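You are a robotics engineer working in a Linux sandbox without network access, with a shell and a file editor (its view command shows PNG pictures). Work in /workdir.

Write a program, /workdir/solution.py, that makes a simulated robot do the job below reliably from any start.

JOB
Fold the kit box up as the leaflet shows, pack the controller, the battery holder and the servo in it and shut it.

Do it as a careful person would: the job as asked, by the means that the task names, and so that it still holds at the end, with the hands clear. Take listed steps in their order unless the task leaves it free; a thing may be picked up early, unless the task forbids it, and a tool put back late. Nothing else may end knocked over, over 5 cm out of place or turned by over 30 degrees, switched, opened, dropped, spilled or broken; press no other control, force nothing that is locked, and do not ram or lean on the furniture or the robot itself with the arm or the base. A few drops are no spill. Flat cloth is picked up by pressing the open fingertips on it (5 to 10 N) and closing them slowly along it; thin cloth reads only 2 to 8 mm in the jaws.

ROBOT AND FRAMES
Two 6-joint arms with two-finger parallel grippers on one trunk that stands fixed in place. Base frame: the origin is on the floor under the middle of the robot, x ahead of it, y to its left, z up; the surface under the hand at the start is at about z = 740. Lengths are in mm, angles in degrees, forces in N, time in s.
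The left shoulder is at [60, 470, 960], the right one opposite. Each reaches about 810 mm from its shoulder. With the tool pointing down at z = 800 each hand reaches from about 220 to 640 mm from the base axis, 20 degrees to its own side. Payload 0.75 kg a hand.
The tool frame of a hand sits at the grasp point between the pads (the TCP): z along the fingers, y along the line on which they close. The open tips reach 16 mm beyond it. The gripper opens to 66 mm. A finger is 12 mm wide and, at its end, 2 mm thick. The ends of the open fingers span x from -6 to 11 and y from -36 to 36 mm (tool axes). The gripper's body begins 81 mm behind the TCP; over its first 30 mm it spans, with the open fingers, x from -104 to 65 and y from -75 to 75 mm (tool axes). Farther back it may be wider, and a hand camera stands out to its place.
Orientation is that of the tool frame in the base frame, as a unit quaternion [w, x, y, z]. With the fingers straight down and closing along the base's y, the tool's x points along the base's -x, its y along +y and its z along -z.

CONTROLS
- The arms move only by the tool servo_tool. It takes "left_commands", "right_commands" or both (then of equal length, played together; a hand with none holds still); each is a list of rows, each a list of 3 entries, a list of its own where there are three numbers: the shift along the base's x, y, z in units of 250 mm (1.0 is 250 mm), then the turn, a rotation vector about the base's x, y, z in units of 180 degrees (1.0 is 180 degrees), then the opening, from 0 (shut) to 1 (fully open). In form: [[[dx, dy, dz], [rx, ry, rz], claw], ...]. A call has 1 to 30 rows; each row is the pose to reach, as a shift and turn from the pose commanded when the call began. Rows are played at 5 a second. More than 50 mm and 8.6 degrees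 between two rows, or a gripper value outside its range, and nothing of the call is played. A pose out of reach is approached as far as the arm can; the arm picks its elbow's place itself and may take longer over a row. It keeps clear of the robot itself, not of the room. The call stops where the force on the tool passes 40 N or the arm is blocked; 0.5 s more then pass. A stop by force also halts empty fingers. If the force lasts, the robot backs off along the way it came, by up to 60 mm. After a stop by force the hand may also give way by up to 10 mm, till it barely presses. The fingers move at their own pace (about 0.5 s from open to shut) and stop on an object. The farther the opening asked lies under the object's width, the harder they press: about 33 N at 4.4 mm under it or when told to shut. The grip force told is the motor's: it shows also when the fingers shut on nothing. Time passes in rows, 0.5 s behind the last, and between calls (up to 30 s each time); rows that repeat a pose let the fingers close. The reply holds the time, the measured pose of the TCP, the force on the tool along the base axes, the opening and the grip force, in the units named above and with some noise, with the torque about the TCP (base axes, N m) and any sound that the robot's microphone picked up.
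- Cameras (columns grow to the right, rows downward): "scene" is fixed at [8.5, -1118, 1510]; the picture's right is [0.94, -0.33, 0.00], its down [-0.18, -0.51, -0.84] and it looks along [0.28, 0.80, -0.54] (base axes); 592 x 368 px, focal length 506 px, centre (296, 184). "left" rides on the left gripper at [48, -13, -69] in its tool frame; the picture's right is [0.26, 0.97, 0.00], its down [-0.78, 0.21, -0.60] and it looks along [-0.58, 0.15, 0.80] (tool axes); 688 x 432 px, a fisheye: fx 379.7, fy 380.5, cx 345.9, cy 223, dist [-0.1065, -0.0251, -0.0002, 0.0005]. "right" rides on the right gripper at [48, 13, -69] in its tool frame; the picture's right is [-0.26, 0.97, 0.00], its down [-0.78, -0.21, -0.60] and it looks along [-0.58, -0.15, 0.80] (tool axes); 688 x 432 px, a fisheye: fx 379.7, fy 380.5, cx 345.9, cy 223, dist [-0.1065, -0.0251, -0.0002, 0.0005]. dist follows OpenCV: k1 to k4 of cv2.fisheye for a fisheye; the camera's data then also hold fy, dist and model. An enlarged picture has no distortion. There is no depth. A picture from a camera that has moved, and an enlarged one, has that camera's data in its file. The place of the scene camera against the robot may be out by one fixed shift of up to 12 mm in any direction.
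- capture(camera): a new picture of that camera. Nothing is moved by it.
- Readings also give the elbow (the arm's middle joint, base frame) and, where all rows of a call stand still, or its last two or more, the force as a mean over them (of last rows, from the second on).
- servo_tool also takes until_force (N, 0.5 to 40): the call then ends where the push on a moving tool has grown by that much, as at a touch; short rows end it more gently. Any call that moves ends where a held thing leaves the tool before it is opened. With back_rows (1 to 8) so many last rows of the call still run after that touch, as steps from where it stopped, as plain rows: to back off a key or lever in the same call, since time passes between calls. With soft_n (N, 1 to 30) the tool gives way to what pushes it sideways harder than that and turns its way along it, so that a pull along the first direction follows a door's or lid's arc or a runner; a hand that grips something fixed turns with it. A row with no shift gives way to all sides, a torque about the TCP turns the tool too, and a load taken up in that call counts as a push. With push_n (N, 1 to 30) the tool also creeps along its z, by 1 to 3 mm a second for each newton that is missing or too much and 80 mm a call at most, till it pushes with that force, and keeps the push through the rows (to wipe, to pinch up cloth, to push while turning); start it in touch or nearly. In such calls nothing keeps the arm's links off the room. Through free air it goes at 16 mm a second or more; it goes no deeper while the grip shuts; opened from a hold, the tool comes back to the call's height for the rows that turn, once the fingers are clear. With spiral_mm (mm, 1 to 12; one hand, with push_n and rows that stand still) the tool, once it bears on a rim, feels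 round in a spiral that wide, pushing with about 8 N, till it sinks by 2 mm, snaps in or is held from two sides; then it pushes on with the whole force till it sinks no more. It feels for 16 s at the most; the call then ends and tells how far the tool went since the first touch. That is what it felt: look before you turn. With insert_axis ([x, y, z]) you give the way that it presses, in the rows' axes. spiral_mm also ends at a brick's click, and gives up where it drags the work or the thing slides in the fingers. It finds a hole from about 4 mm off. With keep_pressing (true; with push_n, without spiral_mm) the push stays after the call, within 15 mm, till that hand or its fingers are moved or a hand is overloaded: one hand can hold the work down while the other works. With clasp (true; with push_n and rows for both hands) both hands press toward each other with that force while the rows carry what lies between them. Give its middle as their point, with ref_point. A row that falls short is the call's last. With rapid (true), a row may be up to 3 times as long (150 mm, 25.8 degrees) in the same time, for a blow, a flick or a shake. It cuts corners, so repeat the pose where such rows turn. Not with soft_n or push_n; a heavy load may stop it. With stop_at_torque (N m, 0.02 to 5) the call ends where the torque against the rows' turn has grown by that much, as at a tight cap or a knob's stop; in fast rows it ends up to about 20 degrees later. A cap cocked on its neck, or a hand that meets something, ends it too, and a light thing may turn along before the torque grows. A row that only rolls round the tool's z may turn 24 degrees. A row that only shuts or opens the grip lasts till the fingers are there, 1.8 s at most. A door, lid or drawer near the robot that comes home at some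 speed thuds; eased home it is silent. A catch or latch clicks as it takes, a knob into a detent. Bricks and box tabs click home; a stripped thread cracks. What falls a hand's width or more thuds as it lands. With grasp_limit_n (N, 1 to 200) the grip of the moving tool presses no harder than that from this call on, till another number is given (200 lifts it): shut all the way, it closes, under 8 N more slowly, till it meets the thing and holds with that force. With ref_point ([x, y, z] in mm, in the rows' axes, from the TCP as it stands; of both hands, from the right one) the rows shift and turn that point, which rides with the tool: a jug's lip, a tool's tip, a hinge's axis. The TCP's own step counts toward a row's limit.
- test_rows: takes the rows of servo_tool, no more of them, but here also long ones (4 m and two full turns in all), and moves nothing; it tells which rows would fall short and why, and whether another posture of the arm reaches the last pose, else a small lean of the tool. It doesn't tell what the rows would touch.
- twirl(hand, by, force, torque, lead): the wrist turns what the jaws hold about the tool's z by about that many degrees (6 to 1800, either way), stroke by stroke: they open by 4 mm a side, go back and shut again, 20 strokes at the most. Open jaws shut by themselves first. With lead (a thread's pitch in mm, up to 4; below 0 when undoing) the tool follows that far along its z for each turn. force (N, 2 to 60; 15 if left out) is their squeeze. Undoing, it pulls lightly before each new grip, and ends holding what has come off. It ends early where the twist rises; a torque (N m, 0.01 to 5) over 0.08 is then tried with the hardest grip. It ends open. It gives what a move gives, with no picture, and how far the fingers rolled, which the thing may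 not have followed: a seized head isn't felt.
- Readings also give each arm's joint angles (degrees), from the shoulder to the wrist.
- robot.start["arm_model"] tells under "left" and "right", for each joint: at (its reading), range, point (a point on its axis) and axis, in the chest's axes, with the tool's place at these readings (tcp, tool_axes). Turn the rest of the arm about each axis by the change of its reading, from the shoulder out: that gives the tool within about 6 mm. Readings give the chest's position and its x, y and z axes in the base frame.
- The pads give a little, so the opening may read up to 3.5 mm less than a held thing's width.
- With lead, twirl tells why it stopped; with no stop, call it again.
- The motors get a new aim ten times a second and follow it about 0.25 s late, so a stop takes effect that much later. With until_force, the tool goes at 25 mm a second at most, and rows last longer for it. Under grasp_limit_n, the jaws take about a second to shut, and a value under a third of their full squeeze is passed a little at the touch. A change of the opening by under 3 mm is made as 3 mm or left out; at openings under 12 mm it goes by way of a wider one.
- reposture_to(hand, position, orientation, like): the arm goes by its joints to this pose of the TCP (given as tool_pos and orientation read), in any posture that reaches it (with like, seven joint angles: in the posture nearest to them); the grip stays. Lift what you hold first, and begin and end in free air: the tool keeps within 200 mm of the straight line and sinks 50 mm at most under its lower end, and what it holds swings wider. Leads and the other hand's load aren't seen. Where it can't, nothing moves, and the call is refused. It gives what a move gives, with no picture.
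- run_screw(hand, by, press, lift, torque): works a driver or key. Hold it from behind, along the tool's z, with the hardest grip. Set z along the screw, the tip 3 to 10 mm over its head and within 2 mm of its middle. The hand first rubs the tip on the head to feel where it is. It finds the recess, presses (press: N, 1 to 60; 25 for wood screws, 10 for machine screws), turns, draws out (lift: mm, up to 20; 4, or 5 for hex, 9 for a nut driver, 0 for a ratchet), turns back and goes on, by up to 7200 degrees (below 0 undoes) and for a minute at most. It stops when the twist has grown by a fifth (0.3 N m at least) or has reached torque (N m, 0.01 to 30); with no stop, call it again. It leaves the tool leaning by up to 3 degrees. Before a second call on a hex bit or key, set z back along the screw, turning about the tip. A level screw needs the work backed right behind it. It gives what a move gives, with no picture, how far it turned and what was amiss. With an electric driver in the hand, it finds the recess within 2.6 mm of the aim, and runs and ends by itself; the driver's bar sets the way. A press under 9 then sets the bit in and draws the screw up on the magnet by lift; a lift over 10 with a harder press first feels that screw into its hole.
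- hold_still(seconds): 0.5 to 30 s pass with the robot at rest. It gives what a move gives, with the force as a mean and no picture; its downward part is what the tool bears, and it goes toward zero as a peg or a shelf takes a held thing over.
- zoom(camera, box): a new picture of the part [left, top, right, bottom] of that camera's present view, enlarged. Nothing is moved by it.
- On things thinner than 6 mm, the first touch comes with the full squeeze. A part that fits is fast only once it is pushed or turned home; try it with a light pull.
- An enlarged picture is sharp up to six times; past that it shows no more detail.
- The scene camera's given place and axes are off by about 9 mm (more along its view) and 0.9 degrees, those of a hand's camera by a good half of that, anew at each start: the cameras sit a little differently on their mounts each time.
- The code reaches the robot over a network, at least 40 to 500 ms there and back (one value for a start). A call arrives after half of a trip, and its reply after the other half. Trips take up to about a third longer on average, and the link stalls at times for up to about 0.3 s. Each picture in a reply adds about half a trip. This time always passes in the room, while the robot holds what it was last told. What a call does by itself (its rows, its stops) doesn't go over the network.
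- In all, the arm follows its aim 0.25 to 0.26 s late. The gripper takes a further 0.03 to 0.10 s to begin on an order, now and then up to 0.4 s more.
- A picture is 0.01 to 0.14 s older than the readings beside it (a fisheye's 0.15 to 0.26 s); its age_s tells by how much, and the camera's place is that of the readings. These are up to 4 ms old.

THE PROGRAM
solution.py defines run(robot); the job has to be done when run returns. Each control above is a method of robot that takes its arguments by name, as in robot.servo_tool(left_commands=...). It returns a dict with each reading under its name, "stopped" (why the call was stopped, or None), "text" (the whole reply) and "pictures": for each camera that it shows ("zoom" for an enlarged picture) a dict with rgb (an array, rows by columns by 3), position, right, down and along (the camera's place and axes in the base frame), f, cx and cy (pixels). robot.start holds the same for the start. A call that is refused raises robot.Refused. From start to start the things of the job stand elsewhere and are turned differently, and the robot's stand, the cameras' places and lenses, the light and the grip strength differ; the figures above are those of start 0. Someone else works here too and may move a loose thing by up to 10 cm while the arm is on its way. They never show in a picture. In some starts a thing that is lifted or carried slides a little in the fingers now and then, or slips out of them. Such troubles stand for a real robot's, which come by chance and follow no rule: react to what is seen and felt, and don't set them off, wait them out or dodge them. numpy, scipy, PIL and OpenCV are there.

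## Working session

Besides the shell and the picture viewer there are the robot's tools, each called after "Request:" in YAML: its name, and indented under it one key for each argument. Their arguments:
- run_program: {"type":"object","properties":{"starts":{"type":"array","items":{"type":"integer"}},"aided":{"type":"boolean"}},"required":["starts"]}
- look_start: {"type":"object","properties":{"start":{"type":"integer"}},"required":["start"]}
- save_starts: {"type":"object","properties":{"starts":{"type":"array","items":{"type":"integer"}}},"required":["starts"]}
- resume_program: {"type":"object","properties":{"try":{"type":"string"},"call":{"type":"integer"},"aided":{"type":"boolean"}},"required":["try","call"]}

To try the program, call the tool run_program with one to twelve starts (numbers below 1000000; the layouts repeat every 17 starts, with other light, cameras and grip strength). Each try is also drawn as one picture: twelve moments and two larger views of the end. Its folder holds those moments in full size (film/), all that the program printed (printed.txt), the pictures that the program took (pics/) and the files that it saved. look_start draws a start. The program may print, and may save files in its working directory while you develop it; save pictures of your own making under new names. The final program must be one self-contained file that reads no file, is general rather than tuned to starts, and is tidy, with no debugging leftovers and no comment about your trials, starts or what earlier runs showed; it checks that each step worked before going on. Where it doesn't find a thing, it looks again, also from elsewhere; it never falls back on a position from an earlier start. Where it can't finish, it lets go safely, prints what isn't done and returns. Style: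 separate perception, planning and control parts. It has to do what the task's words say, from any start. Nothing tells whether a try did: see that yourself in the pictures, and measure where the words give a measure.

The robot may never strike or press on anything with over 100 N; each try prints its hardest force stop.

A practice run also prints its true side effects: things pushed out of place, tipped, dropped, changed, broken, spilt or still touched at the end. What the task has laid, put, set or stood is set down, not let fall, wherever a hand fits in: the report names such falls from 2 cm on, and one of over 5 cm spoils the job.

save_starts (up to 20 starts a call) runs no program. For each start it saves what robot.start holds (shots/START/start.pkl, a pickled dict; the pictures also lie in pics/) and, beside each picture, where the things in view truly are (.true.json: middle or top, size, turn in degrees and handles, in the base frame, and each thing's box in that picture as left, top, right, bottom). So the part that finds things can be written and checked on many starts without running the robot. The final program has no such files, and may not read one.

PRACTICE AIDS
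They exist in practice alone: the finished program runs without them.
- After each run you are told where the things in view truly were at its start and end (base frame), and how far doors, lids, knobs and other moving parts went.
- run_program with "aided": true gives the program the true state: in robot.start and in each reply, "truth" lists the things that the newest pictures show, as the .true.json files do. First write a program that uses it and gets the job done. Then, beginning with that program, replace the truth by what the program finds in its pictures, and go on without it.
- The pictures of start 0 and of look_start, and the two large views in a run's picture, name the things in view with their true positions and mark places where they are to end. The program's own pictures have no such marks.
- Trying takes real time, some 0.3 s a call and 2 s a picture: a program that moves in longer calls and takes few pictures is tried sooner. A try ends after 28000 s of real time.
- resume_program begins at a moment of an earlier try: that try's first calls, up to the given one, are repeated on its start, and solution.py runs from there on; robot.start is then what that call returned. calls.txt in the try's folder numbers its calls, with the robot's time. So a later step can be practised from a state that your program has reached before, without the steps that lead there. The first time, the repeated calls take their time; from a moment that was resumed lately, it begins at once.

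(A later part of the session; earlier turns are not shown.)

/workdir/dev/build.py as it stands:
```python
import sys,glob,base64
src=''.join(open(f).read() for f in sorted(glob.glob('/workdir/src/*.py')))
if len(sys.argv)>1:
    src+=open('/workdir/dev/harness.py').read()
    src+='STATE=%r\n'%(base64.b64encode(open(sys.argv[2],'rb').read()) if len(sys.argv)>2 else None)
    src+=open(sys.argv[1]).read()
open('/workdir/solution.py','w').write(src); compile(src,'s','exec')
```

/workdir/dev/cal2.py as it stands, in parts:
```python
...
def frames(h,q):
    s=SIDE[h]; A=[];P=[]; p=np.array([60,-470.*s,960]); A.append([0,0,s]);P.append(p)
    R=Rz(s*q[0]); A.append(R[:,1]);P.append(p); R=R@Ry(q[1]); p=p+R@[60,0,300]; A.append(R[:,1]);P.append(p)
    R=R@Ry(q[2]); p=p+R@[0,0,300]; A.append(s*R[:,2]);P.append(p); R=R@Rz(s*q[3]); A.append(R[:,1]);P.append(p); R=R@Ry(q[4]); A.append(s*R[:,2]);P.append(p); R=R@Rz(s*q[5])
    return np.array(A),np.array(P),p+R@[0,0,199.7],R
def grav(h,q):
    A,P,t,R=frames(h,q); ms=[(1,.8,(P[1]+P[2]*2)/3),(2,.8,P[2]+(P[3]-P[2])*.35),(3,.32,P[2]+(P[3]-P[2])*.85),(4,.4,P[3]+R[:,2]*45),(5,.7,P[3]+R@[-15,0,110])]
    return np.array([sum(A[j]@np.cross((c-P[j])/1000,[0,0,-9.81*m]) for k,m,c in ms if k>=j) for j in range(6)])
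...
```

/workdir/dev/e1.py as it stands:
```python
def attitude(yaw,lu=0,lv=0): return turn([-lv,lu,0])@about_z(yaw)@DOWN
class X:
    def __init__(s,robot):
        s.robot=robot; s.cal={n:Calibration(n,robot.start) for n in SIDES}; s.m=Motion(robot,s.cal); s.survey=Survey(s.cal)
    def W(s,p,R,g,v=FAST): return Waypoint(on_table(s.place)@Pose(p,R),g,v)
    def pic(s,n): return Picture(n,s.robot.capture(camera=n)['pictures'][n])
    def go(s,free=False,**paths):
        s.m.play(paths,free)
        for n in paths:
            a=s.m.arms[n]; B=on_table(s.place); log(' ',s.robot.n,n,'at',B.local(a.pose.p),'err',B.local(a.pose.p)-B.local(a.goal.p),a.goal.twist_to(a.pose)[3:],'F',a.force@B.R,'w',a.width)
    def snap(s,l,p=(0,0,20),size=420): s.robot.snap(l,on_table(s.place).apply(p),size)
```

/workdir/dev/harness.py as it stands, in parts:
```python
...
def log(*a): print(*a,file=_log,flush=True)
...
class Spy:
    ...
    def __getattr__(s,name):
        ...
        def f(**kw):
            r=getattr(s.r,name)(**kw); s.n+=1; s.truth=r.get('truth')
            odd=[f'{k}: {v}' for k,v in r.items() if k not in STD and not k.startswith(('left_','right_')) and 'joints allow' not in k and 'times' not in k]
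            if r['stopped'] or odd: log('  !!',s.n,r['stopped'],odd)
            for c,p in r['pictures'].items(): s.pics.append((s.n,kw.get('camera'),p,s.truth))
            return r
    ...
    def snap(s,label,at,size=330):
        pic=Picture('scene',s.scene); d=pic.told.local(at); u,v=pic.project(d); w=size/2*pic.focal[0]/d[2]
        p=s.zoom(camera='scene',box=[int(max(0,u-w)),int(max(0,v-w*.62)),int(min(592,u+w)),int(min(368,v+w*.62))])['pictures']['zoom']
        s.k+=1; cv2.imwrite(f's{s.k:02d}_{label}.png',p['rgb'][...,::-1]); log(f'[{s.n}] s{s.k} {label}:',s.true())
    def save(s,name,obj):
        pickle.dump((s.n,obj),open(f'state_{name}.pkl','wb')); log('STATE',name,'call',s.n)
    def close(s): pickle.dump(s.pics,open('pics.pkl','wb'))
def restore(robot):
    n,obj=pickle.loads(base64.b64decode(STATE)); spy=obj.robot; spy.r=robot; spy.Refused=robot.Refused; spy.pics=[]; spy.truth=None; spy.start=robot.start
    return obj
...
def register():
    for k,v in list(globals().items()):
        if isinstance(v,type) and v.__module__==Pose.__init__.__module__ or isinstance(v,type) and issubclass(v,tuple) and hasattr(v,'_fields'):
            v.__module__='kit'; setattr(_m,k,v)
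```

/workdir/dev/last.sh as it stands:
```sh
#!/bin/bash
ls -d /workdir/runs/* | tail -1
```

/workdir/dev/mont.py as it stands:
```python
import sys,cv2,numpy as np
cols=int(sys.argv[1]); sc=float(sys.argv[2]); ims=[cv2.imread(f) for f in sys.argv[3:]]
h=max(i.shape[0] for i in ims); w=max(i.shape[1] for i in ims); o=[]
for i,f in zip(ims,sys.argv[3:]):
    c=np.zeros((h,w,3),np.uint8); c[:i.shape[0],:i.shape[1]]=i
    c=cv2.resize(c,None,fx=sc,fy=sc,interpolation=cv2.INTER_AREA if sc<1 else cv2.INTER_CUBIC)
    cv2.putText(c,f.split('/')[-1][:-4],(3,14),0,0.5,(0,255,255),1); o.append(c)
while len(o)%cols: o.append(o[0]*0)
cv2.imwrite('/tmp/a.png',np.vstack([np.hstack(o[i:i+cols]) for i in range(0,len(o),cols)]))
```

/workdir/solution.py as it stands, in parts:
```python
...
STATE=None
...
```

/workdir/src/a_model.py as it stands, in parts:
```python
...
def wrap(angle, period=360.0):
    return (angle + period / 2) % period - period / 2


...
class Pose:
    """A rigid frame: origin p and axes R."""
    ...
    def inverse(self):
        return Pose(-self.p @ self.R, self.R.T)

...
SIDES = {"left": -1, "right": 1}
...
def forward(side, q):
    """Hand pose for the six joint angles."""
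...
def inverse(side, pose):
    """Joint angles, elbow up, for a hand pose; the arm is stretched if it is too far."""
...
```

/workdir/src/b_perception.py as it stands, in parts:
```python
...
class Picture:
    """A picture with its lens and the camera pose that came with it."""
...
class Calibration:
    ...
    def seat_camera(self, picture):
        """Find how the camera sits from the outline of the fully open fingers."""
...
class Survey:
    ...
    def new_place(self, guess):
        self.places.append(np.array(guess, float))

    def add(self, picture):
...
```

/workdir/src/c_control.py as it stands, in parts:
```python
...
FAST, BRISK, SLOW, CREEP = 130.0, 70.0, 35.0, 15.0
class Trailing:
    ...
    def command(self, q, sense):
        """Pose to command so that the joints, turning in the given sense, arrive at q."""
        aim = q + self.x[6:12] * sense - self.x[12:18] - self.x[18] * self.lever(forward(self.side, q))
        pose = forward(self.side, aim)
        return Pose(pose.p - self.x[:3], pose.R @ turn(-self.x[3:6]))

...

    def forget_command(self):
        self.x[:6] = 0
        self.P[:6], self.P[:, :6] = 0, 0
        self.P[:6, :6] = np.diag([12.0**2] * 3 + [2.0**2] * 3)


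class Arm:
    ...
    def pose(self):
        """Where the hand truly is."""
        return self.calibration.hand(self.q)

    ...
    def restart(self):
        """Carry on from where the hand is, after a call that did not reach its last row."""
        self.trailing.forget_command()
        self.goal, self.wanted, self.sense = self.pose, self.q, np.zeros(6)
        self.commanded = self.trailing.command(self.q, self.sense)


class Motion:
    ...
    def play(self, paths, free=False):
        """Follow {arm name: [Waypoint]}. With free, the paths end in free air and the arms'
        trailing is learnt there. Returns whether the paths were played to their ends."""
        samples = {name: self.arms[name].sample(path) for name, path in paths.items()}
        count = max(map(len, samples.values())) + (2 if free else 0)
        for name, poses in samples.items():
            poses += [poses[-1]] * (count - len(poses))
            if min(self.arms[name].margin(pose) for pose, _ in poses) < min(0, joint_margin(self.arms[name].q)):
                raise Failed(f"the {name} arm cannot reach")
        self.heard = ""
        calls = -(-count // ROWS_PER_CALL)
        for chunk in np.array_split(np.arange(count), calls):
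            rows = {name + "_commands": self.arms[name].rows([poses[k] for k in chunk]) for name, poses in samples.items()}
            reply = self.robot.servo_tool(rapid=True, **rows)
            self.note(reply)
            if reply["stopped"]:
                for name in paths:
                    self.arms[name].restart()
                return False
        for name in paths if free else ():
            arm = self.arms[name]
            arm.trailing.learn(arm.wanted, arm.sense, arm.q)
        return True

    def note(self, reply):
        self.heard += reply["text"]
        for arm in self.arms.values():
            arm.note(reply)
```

```bash
cd /workdir
python3 - <<'E'
import re
s=open('/workdir/src/c_control.py').read()
s=s.replace('''    def forget_command(self):
        self.x[:6] = 0
        self.P[:6], self.P[:, :6] = 0, 0
        self.P[:6, :6] = np.diag([12.0**2] * 3 + [2.0**2] * 3)
''','''    def reset_command(self):
        self.x[:6] = 0
        self.P[:6], self.P[:, :6] = 0, 0
        self.P[:6, :6] = np.diag([3.0**2] * 3 + [0.4**2] * 3)
''')
s=s.replace('''        """Carry on from where the hand is, after a call that did not reach its last row."""
        self.trailing.forget_command()
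        self.goal, self.wanted, self.sense = self.pose, self.q, np.zeros(6)
        self.commanded = self.trailing.command(self.q, self.sense)
''','''        """Carry on from where the hand is: after a stop that is also its commanded pose."""
        self.trailing.reset_command()
        self.goal, self.wanted, self.sense = self.pose, self.q, np.zeros(6)
        self.commanded = forward(self.side, self.q)
''')
s=s.replace('''                for name in paths:
                    self.arms[name].restart()
''','''                for arm in self.arms.values():
                    arm.restart()
''')
open('/workdir/src/c_control.py','w').write(s)
s=open('/workdir/dev/harness.py').read()
s=s.replace("and 'times' not in k]","and 'times' not in k and not k.startswith('stop')]").replace("r['stopped'],odd)","(r['stopped'] or '')[:80],odd)")
open('/workdir/dev/harness.py','w').write(s)
E
cat >> dev/e1.py <<'E'
def setup(robot):
    register(); robot=Spy(robot); x=X(robot); W=x.W
    for n in SIDES: x.cal[n].seat_camera(Picture(n,robot.start['pictures'][n]))
    b=[t for t in robot.truth if t['name']=='kit box'][0]; x.place=np.array([*b['centre'][:2],wrap(b['yaw']+180)]); x.survey.new_place(x.place)
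    for L,R in ((((-60,150,150),(-45,0,0)),((-60,-160,150),(45,0,0))),(((60,190,120),(-120,15,20)),((80,-180,120),(130,15,-15))),(((0,170,110),(-90,0,10)),((0,-200,110),(90,0,-10)))):
        x.m.play(dict(left=[W(L[0],attitude(*L[1]),66)],right=[W(R[0],attitude(*R[1]),66)]),True)
        for n in SIDES: x.survey.add(x.pic(n))
    x.place=x.survey.places[-1]; log(x.place)
    return x
def run(robot):
    register(); x=restore(robot) if STATE else setup(robot)
    try: exp(x,x.W,x.robot)
    except Exception: log(traceback.format_exc())
    x.robot.close()
E
cat dev/e1.py > dev/exp.py; cat >> dev/exp.py <<'E'
def exp(x,W,robot):
        H=attitude(-90,0,35); A=attitude(90,15,-30)
        x.go(True,left=[W((0,60,20),H,0)],right=[W(np.array([152,-30,20])+33*A[:,1],A,66)])
        x.go(left=[W((0,60,-1),H,0,SLOW)],right=[W(np.array([152,-30,1])+33*A[:,1],A,66,SLOW)])
        x.snap('ready'); robot.save('ready',x)
        for u,z in((144,1),(139,1),(138,7),(135,14),(122,28),(100,36),(80,36)):
            x.go(right=[W(np.array([u,-30,z])+33*A[:,1],A,66,CREEP)]); x.snap('lift',(110,-30,20),250)
        x.pic('left'); x.pic('right')
        x.go(right=[W(np.array([150,-30,50])+33*A[:,1],A,66,SLOW)]); x.snap('free',(110,-30,20),250)
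E
python3 dev/build.py dev/exp.py
```

```text
(no output)
```

Request:
run_program:
  starts: [14]
  aided: true

```text
start 14: the program ran to its end; ended at 33 s after 30 calls; force stops 0; side effects: kit box is still touched; picture: runs/009_start14/film.png
truly, at the start (base frame, mm): kit box middle [388.0, -5.0, 741.0], turned 162.0 degrees; controller middle [630.0, 164.0, 750.0], turned 20.0 degrees; kit box inside top [388.0, -7.0, 743.0], turned 162.0 degrees; battery holder middle [434.0, 233.0, 750.0], turned -120.0 degrees; servo middle [321.0, 323.0, 750.0], turned 115.0 degrees; kit box back wall middle [354.0, -112.0, 741.0], turned to -0.0 degrees (shut 90.0, open 0.0); kit box right side middle [277.0, 31.0, 741.0], turned to 0.0 degrees (shut 90.0, open 0.0); kit box right back ear middle [243.0, -76.0, 741.0], turned to 0.0 degrees (shut 90.0, open 0.0); kit box front wall middle [422.0, 102.0, 741.0], turned to -0.0 degrees (shut 90.0, open 0.0); kit box left side middle [500.0, -41.0, 741.0], turned to 0.0 degrees (shut 90.0, open 0.0); kit box left back ear middle [466.0, -147.0, 741.0], turned to 0.0 degrees (shut 90.0, open 0.0); kit box right front ear middle [311.0, 138.0, 741.0], turned to -0.0 degrees (shut 90.0, open 0.0); kit box wall top middle [431.0, 130.0, 741.0], turned to -0.0 degrees (shut 90.0, open 0.0); kit box lid middle [321.0, -214.0, 741.0], turned to 0.0 degrees (shut 90.0, open 0.0); kit box inner wall middle [440.0, 157.0, 741.0], turned to -0.0 degrees (shut 90.0, open 0.0); kit box left front ear middle [534.0, 67.0, 741.0], turned to -0.0 degrees (shut 90.0, open 0.0)
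truly, at the end (base frame, mm): kit box middle [384.0, -7.0, 741.0], turned 159.0 degrees; controller middle [630.0, 164.0, 750.0], turned 20.0 degrees; kit box inside top [383.0, -9.0, 743.0], turned 159.0 degrees; battery holder middle [434.0, 233.0, 750.0], turned -120.0 degrees; servo middle [321.0, 323.0, 750.0], turned 115.0 degrees; kit box front wall middle [423.0, 98.0, 742.0], turned to 0.1 degrees (shut 90.0, open 0.0); kit box left side middle [493.0, -49.0, 741.0], turned to 0.0 degrees (shut 90.0, open 0.0); kit box wall top middle [433.0, 125.0, 742.0], turned to -0.0 degrees (shut 90.0, open 0.0); kit box inner wall middle [444.0, 151.0, 742.0], turned to -0.0 degrees (shut 90.0, open 0.0); kit box left back ear middle [454.0, -153.0, 742.0], turned to 0.0 degrees (shut 90.0, open 0.0); kit box left front ear middle [533.0, 57.0, 742.0], turned to 0.0 degrees (shut 90.0, open 0.0); kit box right front ear middle [314.0, 139.0, 742.0], turned to 0.1 degrees (shut 90.0, open 0.0); kit box right side middle [274.0, 34.0, 742.0], turned to 0.0 degrees (shut 90.0, open 0.0); kit box back wall middle [344.0, -112.0, 741.0], turned to 0.0 degrees (shut 90.0, open 0.0); kit box left lid wing middle [405.0, -253.0, 742.0], turned to 0.0 degrees (shut 90.0, open 0.0); kit box right back ear middle [235.0, -70.0, 742.0], turned to 0.0 degrees (shut 90.0, open 0.0)
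truly, parts that move: kit box back wall turns from 90 (shut) to 0 (open) degrees: -0 at the start, -0 to -0 on the way, 0 at the end; kit box right side turns from 90 (shut) to 0 (open) degrees: 0 at the start, 0 to 0 on the way, 0 at the end; kit box right back ear turns from 90 (shut) to 0 (open) degrees: 0 at the start, 0 to 0 on the way, 0 at the end; kit box front wall turns from 90 (shut) to 0 (open) degrees: -0 at the start, -0 to 0.1 on the way, 0.1 at the end; kit box left side turns from 90 (shut) to 0 (open) degrees: 0 at the start, 0 to 3.1 on the way, 0 at the end; kit box left back ear turns from 90 (shut) to 0 (open) degrees: 0 at the start, 0 to 0 on the way, 0 at the end; kit box right front ear turns from 90 (shut) to 0 (open) degrees: -0 at the start, -0 to 0.1 on the way, 0.1 at the end; kit box wall top turns from 90 (shut) to 0 (open) degrees: -0 at the start, -0 to -0 on the way, -0 at the end
```

```bash
cd $(/workdir/dev/last.sh); cat log.txt; python3 /workdir/dev/mont.py 3 0.8 s0*.png
```

```text
[386.8  -5.8 -17. ]
  10 left at [-0.9 59.8 19.2] err [-0.9 -0.2 -0.8] [0.1 0.1 0.1] F [-14.4   6.6   5.7] w 0.0
  10 right at [118.3 -33.9  26.8] err [-1.8 -1.7 -1.3] [-0.2  0.4 -0. ] F [-16.1 -16.    4.4] w 66.0
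  11 left at [ 0.5 58.6  7.1] err [ 0.5 -1.4  8.1] [-0.4 -0.2  0.2] F [-18.   10.7  17.1] w 0.0
  11 right at [123.6 -30.7  12.8] err [3.5 1.5 3.6] [ 0.3 -0.5 -0.1] F [-3.4 -3.9  6.3] w 65.9
[12] s1 ready: box [388.0, -5.0, 741.0] -18 tilt 0 ns=0 fs=0 nfe=0 ffe=0 nbe=0 fbe=0 front=0 top=-0 inner=-0 back=0 fw=0
STATE ready call 12
  13 right at [118.5 -32.3  12.7] err [ 6.5 -0.1  3.6] [ 0.2 -0.4 -0.2] F [19.  17.  -5.6] w 66.0
[14] s2 lift: box [388.0, -5.0, 741.0] -18 tilt 0 ns=0 fs=0 nfe=0 ffe=0 nbe=0 fbe=0 front=0 top=-0 inner=-0 back=0 fw=0
  15 right at [113.1 -32.7  12.9] err [ 6.  -0.5  3.8] [ 0.2 -0.3 -0.2] F [18.  15.9 -3.7] w 66.0
[16] s3 lift: box [388.0, -5.0, 741.0] -18 tilt 0 ns=0 fs=0 nfe=0 ffe=0 nbe=0 fbe=0 front=0 top=-0 inner=-0 back=0 fw=0
  17 right at [111.7 -34.9  12.8] err [ 5.6 -2.7 -2.4] [-0.3 -0.2 -0.2] F [17.3 16.5 -8. ] w 66.0
[18] s4 lift: box [387.0, -6.0, 741.0] -18 tilt 0 ns=0 fs=0 nfe=0 ffe=0 nbe=0 fbe=0 front=0 top=-0 inner=-0 back=0 fw=0
  19 right at [109.7 -37.7  15.7] err [ 6.6 -5.5 -6.5] [-0.8  0.3 -0.6] F [ 19.   16.5 -10.4] w 66.0
[20] s5 lift: box [386.0, -6.0, 741.0] -19 tilt 0 ns=0 fs=3 nfe=0 ffe=0 nbe=0 fbe=0 front=0 top=-0 inner=-0 back=-0 fw=0
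  21 right at [ 89.4 -34.9  30.3] err [-0.7 -2.7 -5.8] [-0.7  0.2  0.1] F [15.4 17.2 -8.1] w 66.0
[22] s6 lift: box [383.0, -7.0, 741.0] -21 tilt 0 ns=0 fs=0 nfe=0 ffe=0 nbe=0 fbe=0 front=0 top=-0 inner=-0 back=0 fw=0
  23 right at [ 66.6 -32.4  39.9] err [-1.5 -0.2 -4.3] [-0.1  0.6 -0.1] F [14.2 18.2 -7.2] w 66.0
[24] s7 lift: box [383.0, -7.0, 741.0] -21 tilt 0 ns=0 fs=0 nfe=0 ffe=0 fbe=0 front=0 top=-0 inner=-0 back=0 lid=-0 fw=0
  25 right at [ 46.8 -33.2  39.6] err [-1.3 -1.  -4.5] [-0.3  0.5  0.4] F [13.  16.3 -7.7] w 66.0
[26] s8 lift: box [384.0, -7.0, 741.0] -21 tilt 0 ns=0 fs=0 nfe=0 ffe=0 nbe=0 fbe=0 front=0 top=-0 inner=-0 back=0 lid=-0
  29 right at [117.9 -33.   57. ] err [-0.2 -0.8 -1.2] [-0.4  0.4 -0.2] F [-16.9 -16.6   3.1] w 66.0
[30] s9 free: box [384.0, -7.0, 741.0] -21 tilt 0 ns=0 fs=0 nfe=0 ffe=0 nbe=0 fbe=0 front=0 top=-0 inner=-0 back=0 fw=0
```

View /tmp/a.png

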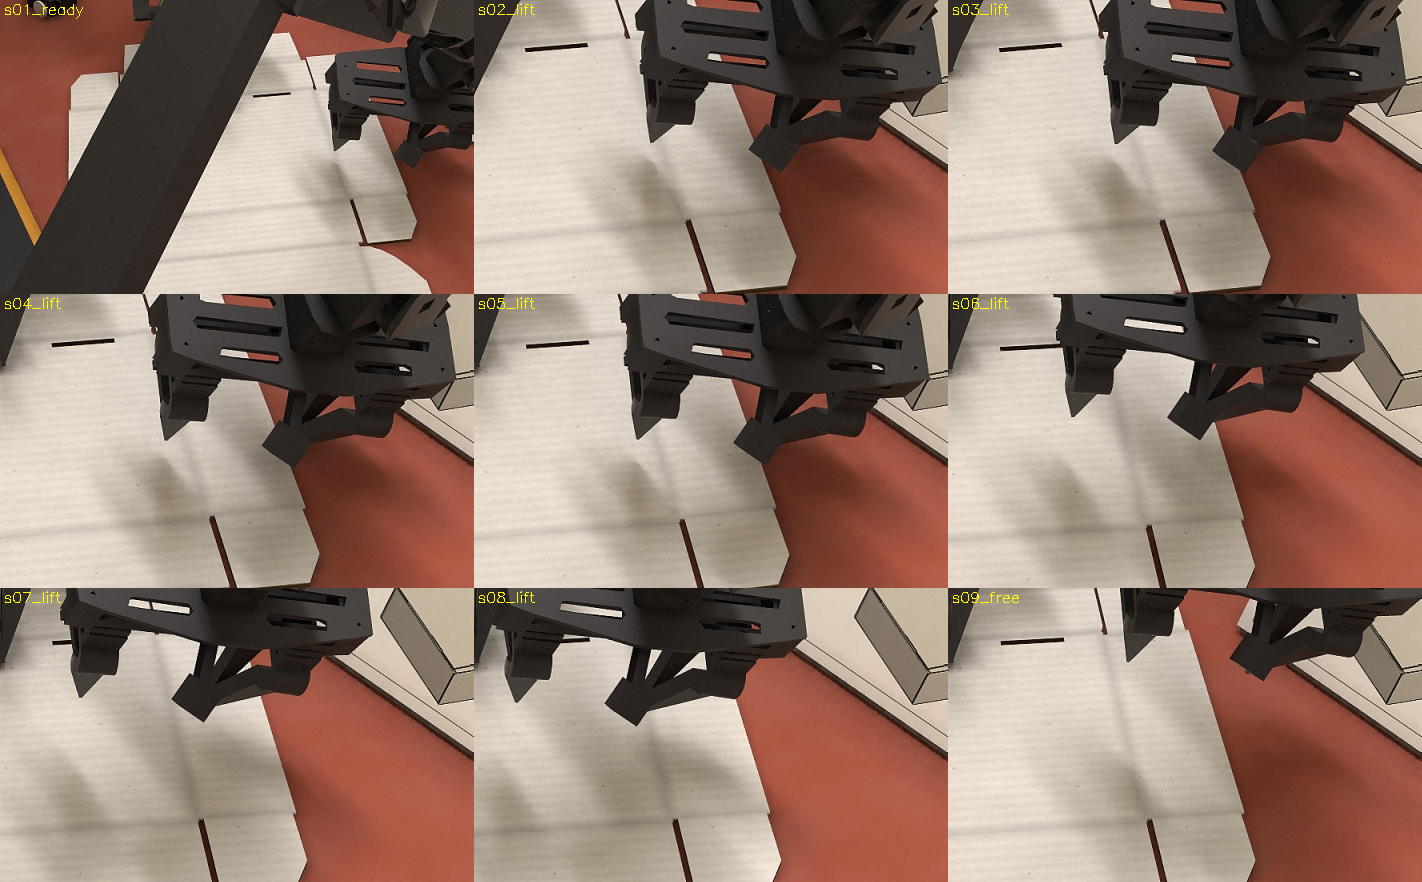

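```bash
cd /workdir; cat dev/e1.py > dev/exp.py; cat >> dev/exp.py <<'E'
def exp(x,W,robot):
    rng=np.random.default_rng(0); D=[]
    def rec(tag):
        for n,a in x.m.arms.items(): D.append(dict(tag=tag,n=n,cmd=(a.commanded.p,a.commanded.R),wanted=a.wanted,sense=a.sense,q=a.q,F=a.force,x=a.trailing.x.copy()))
    box=x.place; x.place=np.array([370,0,0.])
    for i in range(8):
        C={n:(np.array([rng.uniform(-110,110),-s*rng.uniform(110,300),rng.uniform(70,130)]),attitude(s*rng.uniform(0,110),rng.uniform(-10,20),-s*rng.uniform(10,35))) for n,s in SIDES.items()}
        x.m.play({n:[W(*C[n],66)] for n in SIDES},True); rec('fast')
        for k in range(5):
            x.m.play({n:[W(C[n][0]+rng.uniform(-18,18,3),C[n][1],66,SLOW)] for n in SIDES},True); rec('slow')
    x.place=box; C={'left':((0,80,0),attitude(0,0,25)),'right':((0,-150,0),attitude(0,0,-25))}
    def g(d,free=False): x.m.play({n:[W(np.add(C[n][0],d),C[n][1],0,FAST if free else SLOW)] for n in SIDES},free); rec('touch')
    g((0,0,40),True); g((0,0,10))
    for z in(4,2,0,-2,-4): g((0,0,z))
    for d in((4,0),(8,0),(12,0),(6,0),(0,0),(-6,0),(-12,0),(0,0),(0,4),(0,-4),(0,0)): g((*d,-4))
    for z in(-2,0,2,4,8,30): g((0,0,z))
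    pickle.dump(D,open('id.pkl','wb'))
E
python3 dev/build.py dev/exp.py
```

```text
(no output)
```

Request:
run_program:
  starts: [14,31]
  aided: true

```text
start 14: the program ran to its end; ended at 141 s after 81 calls; force stops 0; side effects: none; picture: runs/010_start14/film.png
truly, at the start (base frame, mm): kit box middle [388.0, -5.0, 741.0], turned 162.0 degrees; controller middle [630.0, 164.0, 750.0], turned 20.0 degrees; kit box inside top [388.0, -7.0, 743.0], turned 162.0 degrees; battery holder middle [434.0, 233.0, 750.0], turned -120.0 degrees; servo middle [321.0, 323.0, 750.0], turned 115.0 degrees; kit box back wall middle [354.0, -112.0, 741.0], turned to -0.0 degrees (shut 90.0, open 0.0); kit box right side middle [277.0, 31.0, 741.0], turned to 0.0 degrees (shut 90.0, open 0.0); kit box right back ear middle [243.0, -76.0, 741.0], turned to 0.0 degrees (shut 90.0, open 0.0); kit box front wall middle [422.0, 102.0, 741.0], turned to -0.0 degrees (shut 90.0, open 0.0); kit box left side middle [500.0, -41.0, 741.0], turned to 0.0 degrees (shut 90.0, open 0.0); kit box left back ear middle [466.0, -147.0, 741.0], turned to 0.0 degrees (shut 90.0, open 0.0); kit box right front ear middle [311.0, 138.0, 741.0], turned to -0.0 degrees (shut 90.0, open 0.0); kit box wall top middle [431.0, 130.0, 741.0], turned to -0.0 degrees (shut 90.0, open 0.0); kit box lid middle [321.0, -214.0, 741.0], turned to 0.0 degrees (shut 90.0, open 0.0); kit box inner wall middle [440.0, 157.0, 741.0], turned to -0.0 degrees (shut 90.0, open 0.0); kit box left front ear middle [534.0, 67.0, 741.0], turned to -0.0 degrees (shut 90.0, open 0.0)
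truly, at the end (base frame, mm): kit box middle [388.0, -4.0, 742.0], turned 162.0 degrees; controller middle [630.0, 164.0, 750.0], turned 20.0 degrees; kit box inside top [387.0, -6.0, 743.0], turned 162.0 degrees; battery holder middle [434.0, 233.0, 750.0], turned -120.0 degrees; servo middle [321.0, 323.0, 750.0], turned 115.0 degrees; kit box front wall middle [422.0, 103.0, 742.0], turned to 0.0 degrees (shut 90.0, open 0.0); kit box back wall middle [354.0, -111.0, 742.0], turned to -0.0 degrees (shut 90.0, open 0.0); kit box wall top middle [430.0, 130.0, 742.0], turned to -0.0 degrees (shut 90.0, open 0.0); kit box lid middle [321.0, -213.0, 741.0], turned to 0.0 degrees (shut 90.0, open 0.0); kit box inner wall middle [439.0, 157.0, 742.0], turned to -0.0 degrees (shut 90.0, open 0.0); kit box left front ear middle [533.0, 67.0, 742.0], turned to 0.0 degrees (shut 90.0, open 0.0); kit box right front ear middle [310.0, 138.0, 742.0], turned to 0.0 degrees (shut 90.0, open 0.0); kit box left back ear middle [465.0, -146.0, 742.0], turned to 0.0 degrees (shut 90.0, open 0.0); kit box left lid wing middle [422.0, -249.0, 742.0], turned to 0.2 degrees (shut 90.0, open 0.0); kit box right back ear middle [242.0, -75.0, 742.0], turned to 0.0 degrees (shut 90.0, open 0.0); kit box right lid wing middle [218.0, -184.0, 742.0], turned to 0.2 degrees (shut 90.0, open 0.0)
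truly, parts that move: kit box back wall turns from 90 (shut) to 0 (open) degrees: -0 at the start, -0.1 to -0 on the way, -0 at the end; kit box right side turns from 90 (shut) to 0 (open) degrees: 0 at the start, 0 to 0 on the way, 0 at the end; kit box right back ear turns from 90 (shut) to 0 (open) degrees: 0 at the start, 0 to 0 on the way, 0 at the end; kit box front wall turns from 90 (shut) to 0 (open) degrees: -0 at the start, -0 to -0 on the way, 0 at the end; kit box left side turns from 90 (shut) to 0 (open) degrees: 0 at the start, 0 to 0 on the way, 0 at the end; kit box left back ear turns from 90 (shut) to 0 (open) degrees: 0 at the start, 0 to 0 on the way, 0 at the end; kit box right front ear turns from 90 (shut) to 0 (open) degrees: -0 at the start, -0 to -0 on the way, 0 at the end; kit box wall top turns from 90 (shut) to 0 (open) degrees: -0 at the start, -0 to -0 on the way, -0 at the end

start 31: the program ran to its end; ended at 137 s after 81 calls; force stops 0; side effects: none; picture: runs/010_start31/film.png
truly, at the start (base frame, mm): kit box middle [388.0, -5.0, 741.0], turned 162.0 degrees; controller middle [630.0, 164.0, 750.0], turned 20.0 degrees; kit box inside top [388.0, -7.0, 743.0], turned 162.0 degrees; battery holder middle [434.0, 233.0, 750.0], turned -120.0 degrees; servo middle [321.0, 323.0, 750.0], turned 115.0 degrees; kit box right side middle [277.0, 31.0, 741.0], turned to 0.0 degrees (shut 90.0, open 0.0); kit box right back ear middle [243.0, -76.0, 741.0], turned to 0.0 degrees (shut 90.0, open 0.0); kit box back wall middle [354.0, -112.0, 741.0], turned to -0.0 degrees (shut 90.0, open 0.0); kit box inner wall middle [440.0, 157.0, 741.0], turned to -0.0 degrees (shut 90.0, open 0.0); kit box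 right front ear middle [311.0, 138.0, 741.0], turned to -0.0 degrees (shut 90.0, open 0.0); kit box right lid wing middle [219.0, -184.0, 741.0], turned to 0.0 degrees (shut 90.0, open 0.0); kit box wall top middle [431.0, 130.0, 741.0], turned to -0.0 degrees (shut 90.0, open 0.0); kit box front wall middle [422.0, 102.0, 741.0], turned to -0.0 degrees (shut 90.0, open 0.0); kit box lid middle [321.0, -214.0, 741.0], turned to 0.0 degrees (shut 90.0, open 0.0); kit box left side middle [500.0, -41.0, 741.0], turned to 0.0 degrees (shut 90.0, open 0.0); kit box left back ear middle [466.0, -147.0, 741.0], turned to 0.0 degrees (shut 90.0, open 0.0)
truly, at the end (base frame, mm): kit box middle [388.0, -4.0, 741.0], turned 162.0 degrees; controller middle [630.0, 164.0, 750.0], turned 20.0 degrees; kit box inside top [387.0, -6.0, 743.0], turned 162.0 degrees; battery holder middle [434.0, 233.0, 750.0], turned -120.0 degrees; servo middle [321.0, 323.0, 750.0], turned 115.0 degrees; kit box front wall middle [422.0, 103.0, 742.0], turned to 0.0 degrees (shut 90.0, open 0.0); kit box back wall middle [354.0, -111.0, 741.0], turned to -0.0 degrees (shut 90.0, open 0.0); kit box wall top middle [430.0, 130.0, 742.0], turned to -0.0 degrees (shut 90.0, open 0.0); kit box lid middle [321.0, -213.0, 741.0], turned to 0.0 degrees (shut 90.0, open 0.0); kit box inner wall middle [439.0, 157.0, 742.0], turned to -0.0 degrees (shut 90.0, open 0.0); kit box left front ear middle [533.0, 68.0, 742.0], turned to 0.0 degrees (shut 90.0, open 0.0); kit box left back ear middle [465.0, -146.0, 742.0], turned to 0.0 degrees (shut 90.0, open 0.0); kit box right front ear middle [310.0, 138.0, 742.0], turned to 0.0 degrees (shut 90.0, open 0.0); kit box left lid wing middle [422.0, -249.0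, 742.0], turned to 0.2 degrees (shut 90.0, open 0.0); kit box right back ear middle [242.0, -75.0, 742.0], turned to 0.0 degrees (shut 90.0, open 0.0); kit box right lid wing middle [218.0, -184.0, 742.0], turned to 0.2 degrees (shut 90.0, open 0.0)
truly, parts that move: kit box right side turns from 90 (shut) to 0 (open) degrees: 0 at the start, 0 to 0 on the way, 0 at the end; kit box right back ear turns from 90 (shut) to 0 (open) degrees: 0 at the start, 0 to 0 on the way, 0 at the end; kit box back wall turns from 90 (shut) to 0 (open) degrees: -0 at the start, -0.1 to -0 on the way, -0 at the end; kit box inner wall turns from 90 (shut) to 0 (open) degrees: -0 at the start, -0 to -0 on the way, -0 at the end; kit box right front ear turns from 90 (shut) to 0 (open) degrees: -0 at the start, -0 to -0 on the way, 0 at the end; kit box right lid wing turns from 90 (shut) to 0 (open) degrees: 0 at the start, 0 to 0.2 on the way, 0.2 at the end; kit box wall top turns from 90 (shut) to 0 (open) degrees: -0 at the start, -0 to -0 on the way, -0 at the end; kit box front wall turns from 90 (shut) to 0 (open) degrees: -0 at the start, -0 to -0 on the way, 0 at the end
```

```bash
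cd /workdir; cat runs/010*/log.txt; cat > dev/core.py <<'E'
import glob,pickle,sys,types
for f in sorted(glob.glob('/workdir/src/*.py')): exec(compile(open(f).read(),f,'exec'))
sys.modules['kit']=sys.modules[__name__]
np.set_printoptions(precision=2,suppress=True,linewidth=200,floatmode='fixed')
E
cat > dev/id1.py <<'E'
from core import *
from cal2 import grav,frames
for st in(14,31):
  D=pickle.load(open(f'/workdir/runs/010_start{st}/id.pkl','rb'))
  for n,s in SIDES.items():
    E=[d for d in D if d['n']==n]; Fr=[d for d in E if d['tag']!='touch']
    for d in E: d['g']=grav(n,d['q'])
    def pred(x,d):
        g=d['g']; return inverse(s,Pose(d['cmd'][0]+x[:3],d['cmd'][1]))-d['sense']*(x[3:9]+np.r_[0,x[9]*(g[1]-10),x[10]*(g[2]-4.3),0,0,0])+np.r_[0,x[11:15],0]*g+x[15:21]
    r=least_squares(lambda x:np.r_[np.ravel([pred(x,d)-d['q'] for d in Fr]),x[:15]*.02,x[15:]*2],np.zeros(21)); x=r.x; R=r.fun[:-21].reshape(-1,6); fast=np.array([d['tag']=='fast' for d in Fr])
    print(st,n,x[:3],x[3:9],x[9:11],x[11:15],x[15:]); print('   res',R[fast].std(0),R[~fast].std(0),'tip err',np.std([forward(s,d['q']).p-forward(s,d['wanted']).p for d in Fr[12:]],0), 'fast lag',np.mean(R[fast]*[d['sense'] for d in Fr if d['tag']=='fast'],0))
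    if st==14 and n=='right':
      for d in E:
        if d['tag']=='touch':
            A,P,t,_=frames(n,d['q']); tau=np.cross(A,forward(s,d['q']).p-P)@d['F']/1000; d0=dict(d,sense=0*d['sense'])
            print((forward(s,d['q']).p-[350,-150,740]).round(1),d['F'].round(0).astype(int),(d['q']-pred(x,d0))[:5],tau[:5].round(1),d['sense'][:5].astype(int))
E
cd dev; python3 id1.py
```

```text
[386.3  -5.9 -17.1]
[387.3  -6.6 -17.4]
14 left [1.13 3.37 6.08] [0.14 1.00 0.48 0.06 0.19 0.12] [0.04 0.16] [0.14 0.02 0.04 0.35] [ 0.37  0.18 -0.04  0.22 -0.03  0.06]
   res [0.10 0.14 0.31 0.15 0.38 0.21] [0.12 0.19 0.31 0.30 0.41 0.34] tip err [0.83 0.74 1.17] fast lag [ 0.02  0.06  0.01 -0.02 -0.04  0.08]
14 right [ 3.42 -0.02 10.49] [0.19 1.13 0.51 0.07 0.25 0.21] [0.05 0.21] [ 0.12  0.16  0.09 -1.79] [ 0.05 -0.27  0.06  0.33 -0.05 -0.12]
   res [0.10 0.30 0.32 0.32 0.29 0.24] [0.10 0.25 0.32 0.20 0.33 0.23] tip err [0.71 0.77 1.10] fast lag [-0.02 -0.12 -0.07 -0.03 -0.12  0.02]
[-5.50  2.70 38.60] [4 1 4] [ 0.41 -1.13  0.11  1.37 -0.53] [-1.10 -2.30 -2.60  0.20 -1.00] [ 1  1  1 -1 -1]
[-6.40  1.40  9.50] [4 2 4] [ 0.48 -1.31  0.37  1.89 -0.53] [-0.60 -2.70 -2.80  0.20 -0.80] [ 1  1  1  1 -1]
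[-7.20  1.30  3.70] [-8 -9  9] [ 0.50 -1.38  1.37  2.18 -0.43] [ 0.10 -1.00  3.60 -0.30  1.30] [ 1  1 -1  1 -1]
[-6.50  2.10  3.80] [-10 -10  12] [ 0.48 -1.62  1.20  1.68 -0.21] [ 0.40 -2.20  3.40 -0.30  1.60] [ 1  1 -1  1 -1]
[-6.00  3.10  3.50] [-12 -13  17] [ 0.45 -1.80  1.15  1.80 -0.01] [ 0.00 -3.30  4.10 -0.40  1.80] [ 1  1 -1  1 -1]
[-5.40  3.80  3.40] [-11 -11  17] [ 0.39 -2.05  1.18  2.58  0.04] [ 0.30 -4.00  3.00 -0.30  1.70] [ 1  1 -1  1 -1]
[-5.00  4.20  3.20] [-11 -14  22] [ 0.34 -2.30  1.17  2.18  0.25] [-0.20 -5.50  2.90 -0.30  1.70] [ 1  1 -1  1 -1]
[-4.50  4.40  3.30] [-20 -13  23] [ 1.09 -2.42  1.60  3.96 -0.43] [ 2.70 -4.80  5.30 -0.30  3.50] [-1  1 -1 -1  1]
[-4.10  4.60  3.30] [-23 -11  20] [ 1.40 -2.46  1.60  3.24 -0.00] [ 4.20 -3.10  6.30 -0.30  4.20] [-1  1 -1 -1  1]
[-1.80  5.40  3.30] [-22  -8  20] [ 1.79 -2.44  1.58  3.11 -0.17] [ 4.70 -3.80  5.30 -0.20  4.20] [-1  1 -1 -1  1]
[0.10 5.50 4.00] [ 7  8 -5] [ 0.64 -0.04  0.10  2.87  0.32] [-0.00 -0.20 -3.80  0.40 -1.10] [ 1 -1  1  1 -1]
[0.00 4.80 3.80] [13 10 -5] [ 0.08  0.09 -0.13  2.89 -0.09] [-1.30 -1.30 -6.10  0.50 -2.20] [ 1 -1  1  1 -1]
[-2.70  4.40  3.90] [13  7 -5] [-0.30  0.06 -0.08  3.24 -0.37] [-2.20 -1.00 -5.40  0.40 -2.30] [ 1 -1  1  1 -1]
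[-6.90  5.80  3.90] [14  6 -4] [-0.46  0.10 -0.20  3.22 -0.38] [-2.90 -1.60 -5.60  0.40 -2.50] [ 1 -1  1  1 -1]
[-7.40  6.30  3.20] [-21 -14  22] [ 0.99 -2.26  1.30  4.06 -0.20] [ 2.70 -3.90  6.20 -0.40  3.60] [-1  1 -1 -1  1]
[-5.80  7.60  3.40] [-18 -18  23] [ 0.42 -2.44  1.53  3.31 -0.26] [ 0.70 -4.50  6.10 -0.60  2.90] [ 1  1 -1 -1  1]
[-4.90  4.50  3.80] [ 8 12 -4] [ 1.26  0.08 -0.38  0.68  0.02] [ 0.70 -1.20 -5.40  0.60 -1.20] [-1 -1  1  1 -1]
[-3.50  3.50  3.10] [-14 -16  20] [ 0.21 -2.25  1.10  2.25 -0.37] [ 0.10 -4.00  4.90 -0.50  2.20] [ 1  1 -1 -1  1]
[-3.50  3.90  3.50] [ 1  0 -1] [ 0.30  0.22  1.08  2.88 -0.64] [-0.40  0.40  0.10 -0.00 -0.20] [ 1 -1 -1 -1  1]
[-3.70  2.90  3.90] [ 7  7 -9] [ 0.30  0.43  0.10  1.92 -0.65] [-0.30  1.50 -2.60  0.20 -1.20] [ 1 -1  1 -1  1]
[-4.50  1.90  3.80] [ 6  6 -9] [ 0.27  0.69  0.18  1.87 -0.68] [-0.20  2.00 -1.90  0.20 -1.00] [ 1 -1  1 -1  1]
[-4.90  1.50  4.70] [  8   7 -11] [ 0.30  0.84  0.07  1.24 -0.62] [-0.40  2.60 -2.00  0.20 -1.30] [ 1 -1  1 -1  1]
[-4.70  1.80  8.20] [  9   8 -11] [ 0.33  0.94  0.09  1.87 -0.83] [-0.60  2.20 -2.70  0.20 -1.50] [ 1 -1  1 -1  1]
[-5.70  1.90 31.20] [  9   9 -11] [ 0.32  0.77  0.05  1.01 -0.45] [-0.20  2.30 -2.80  0.30 -1.60] [ 1 -1  1 -1  1]
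31 left [1.37 4.73 4.38] [0.15 1.04 0.46 0.05 0.23 0.13] [0.05 0.02] [0.12 0.00 0.24 0.51] [ 0.47  0.25 -0.08  0.25  0.00  0.25]
   res [0.19 0.28 0.34 0.34 0.42 0.57] [0.15 0.22 0.34 0.28 0.45 0.37] tip err [1.11 0.73 1.46] fast lag [ 0.05  0.14  0.22 -0.08  0.17  0.21]
31 right [ 3.73 -2.44  8.17] [0.15 1.12 0.54 0.09 0.21 0.13] [0.06 0.23] [ 0.10  0.22  0.29 -1.81] [ 0.17 -0.25  0.04  0.42 -0.05 -0.16]
   res [0.10 0.16 0.33 0.23 0.38 0.33] [0.12 0.26 0.31 0.25 0.34 0.21] tip err [0.88 0.79 1.40] fast lag [ 0.07 -0.09 -0.24 -0.05 -0.14  0.24]
```

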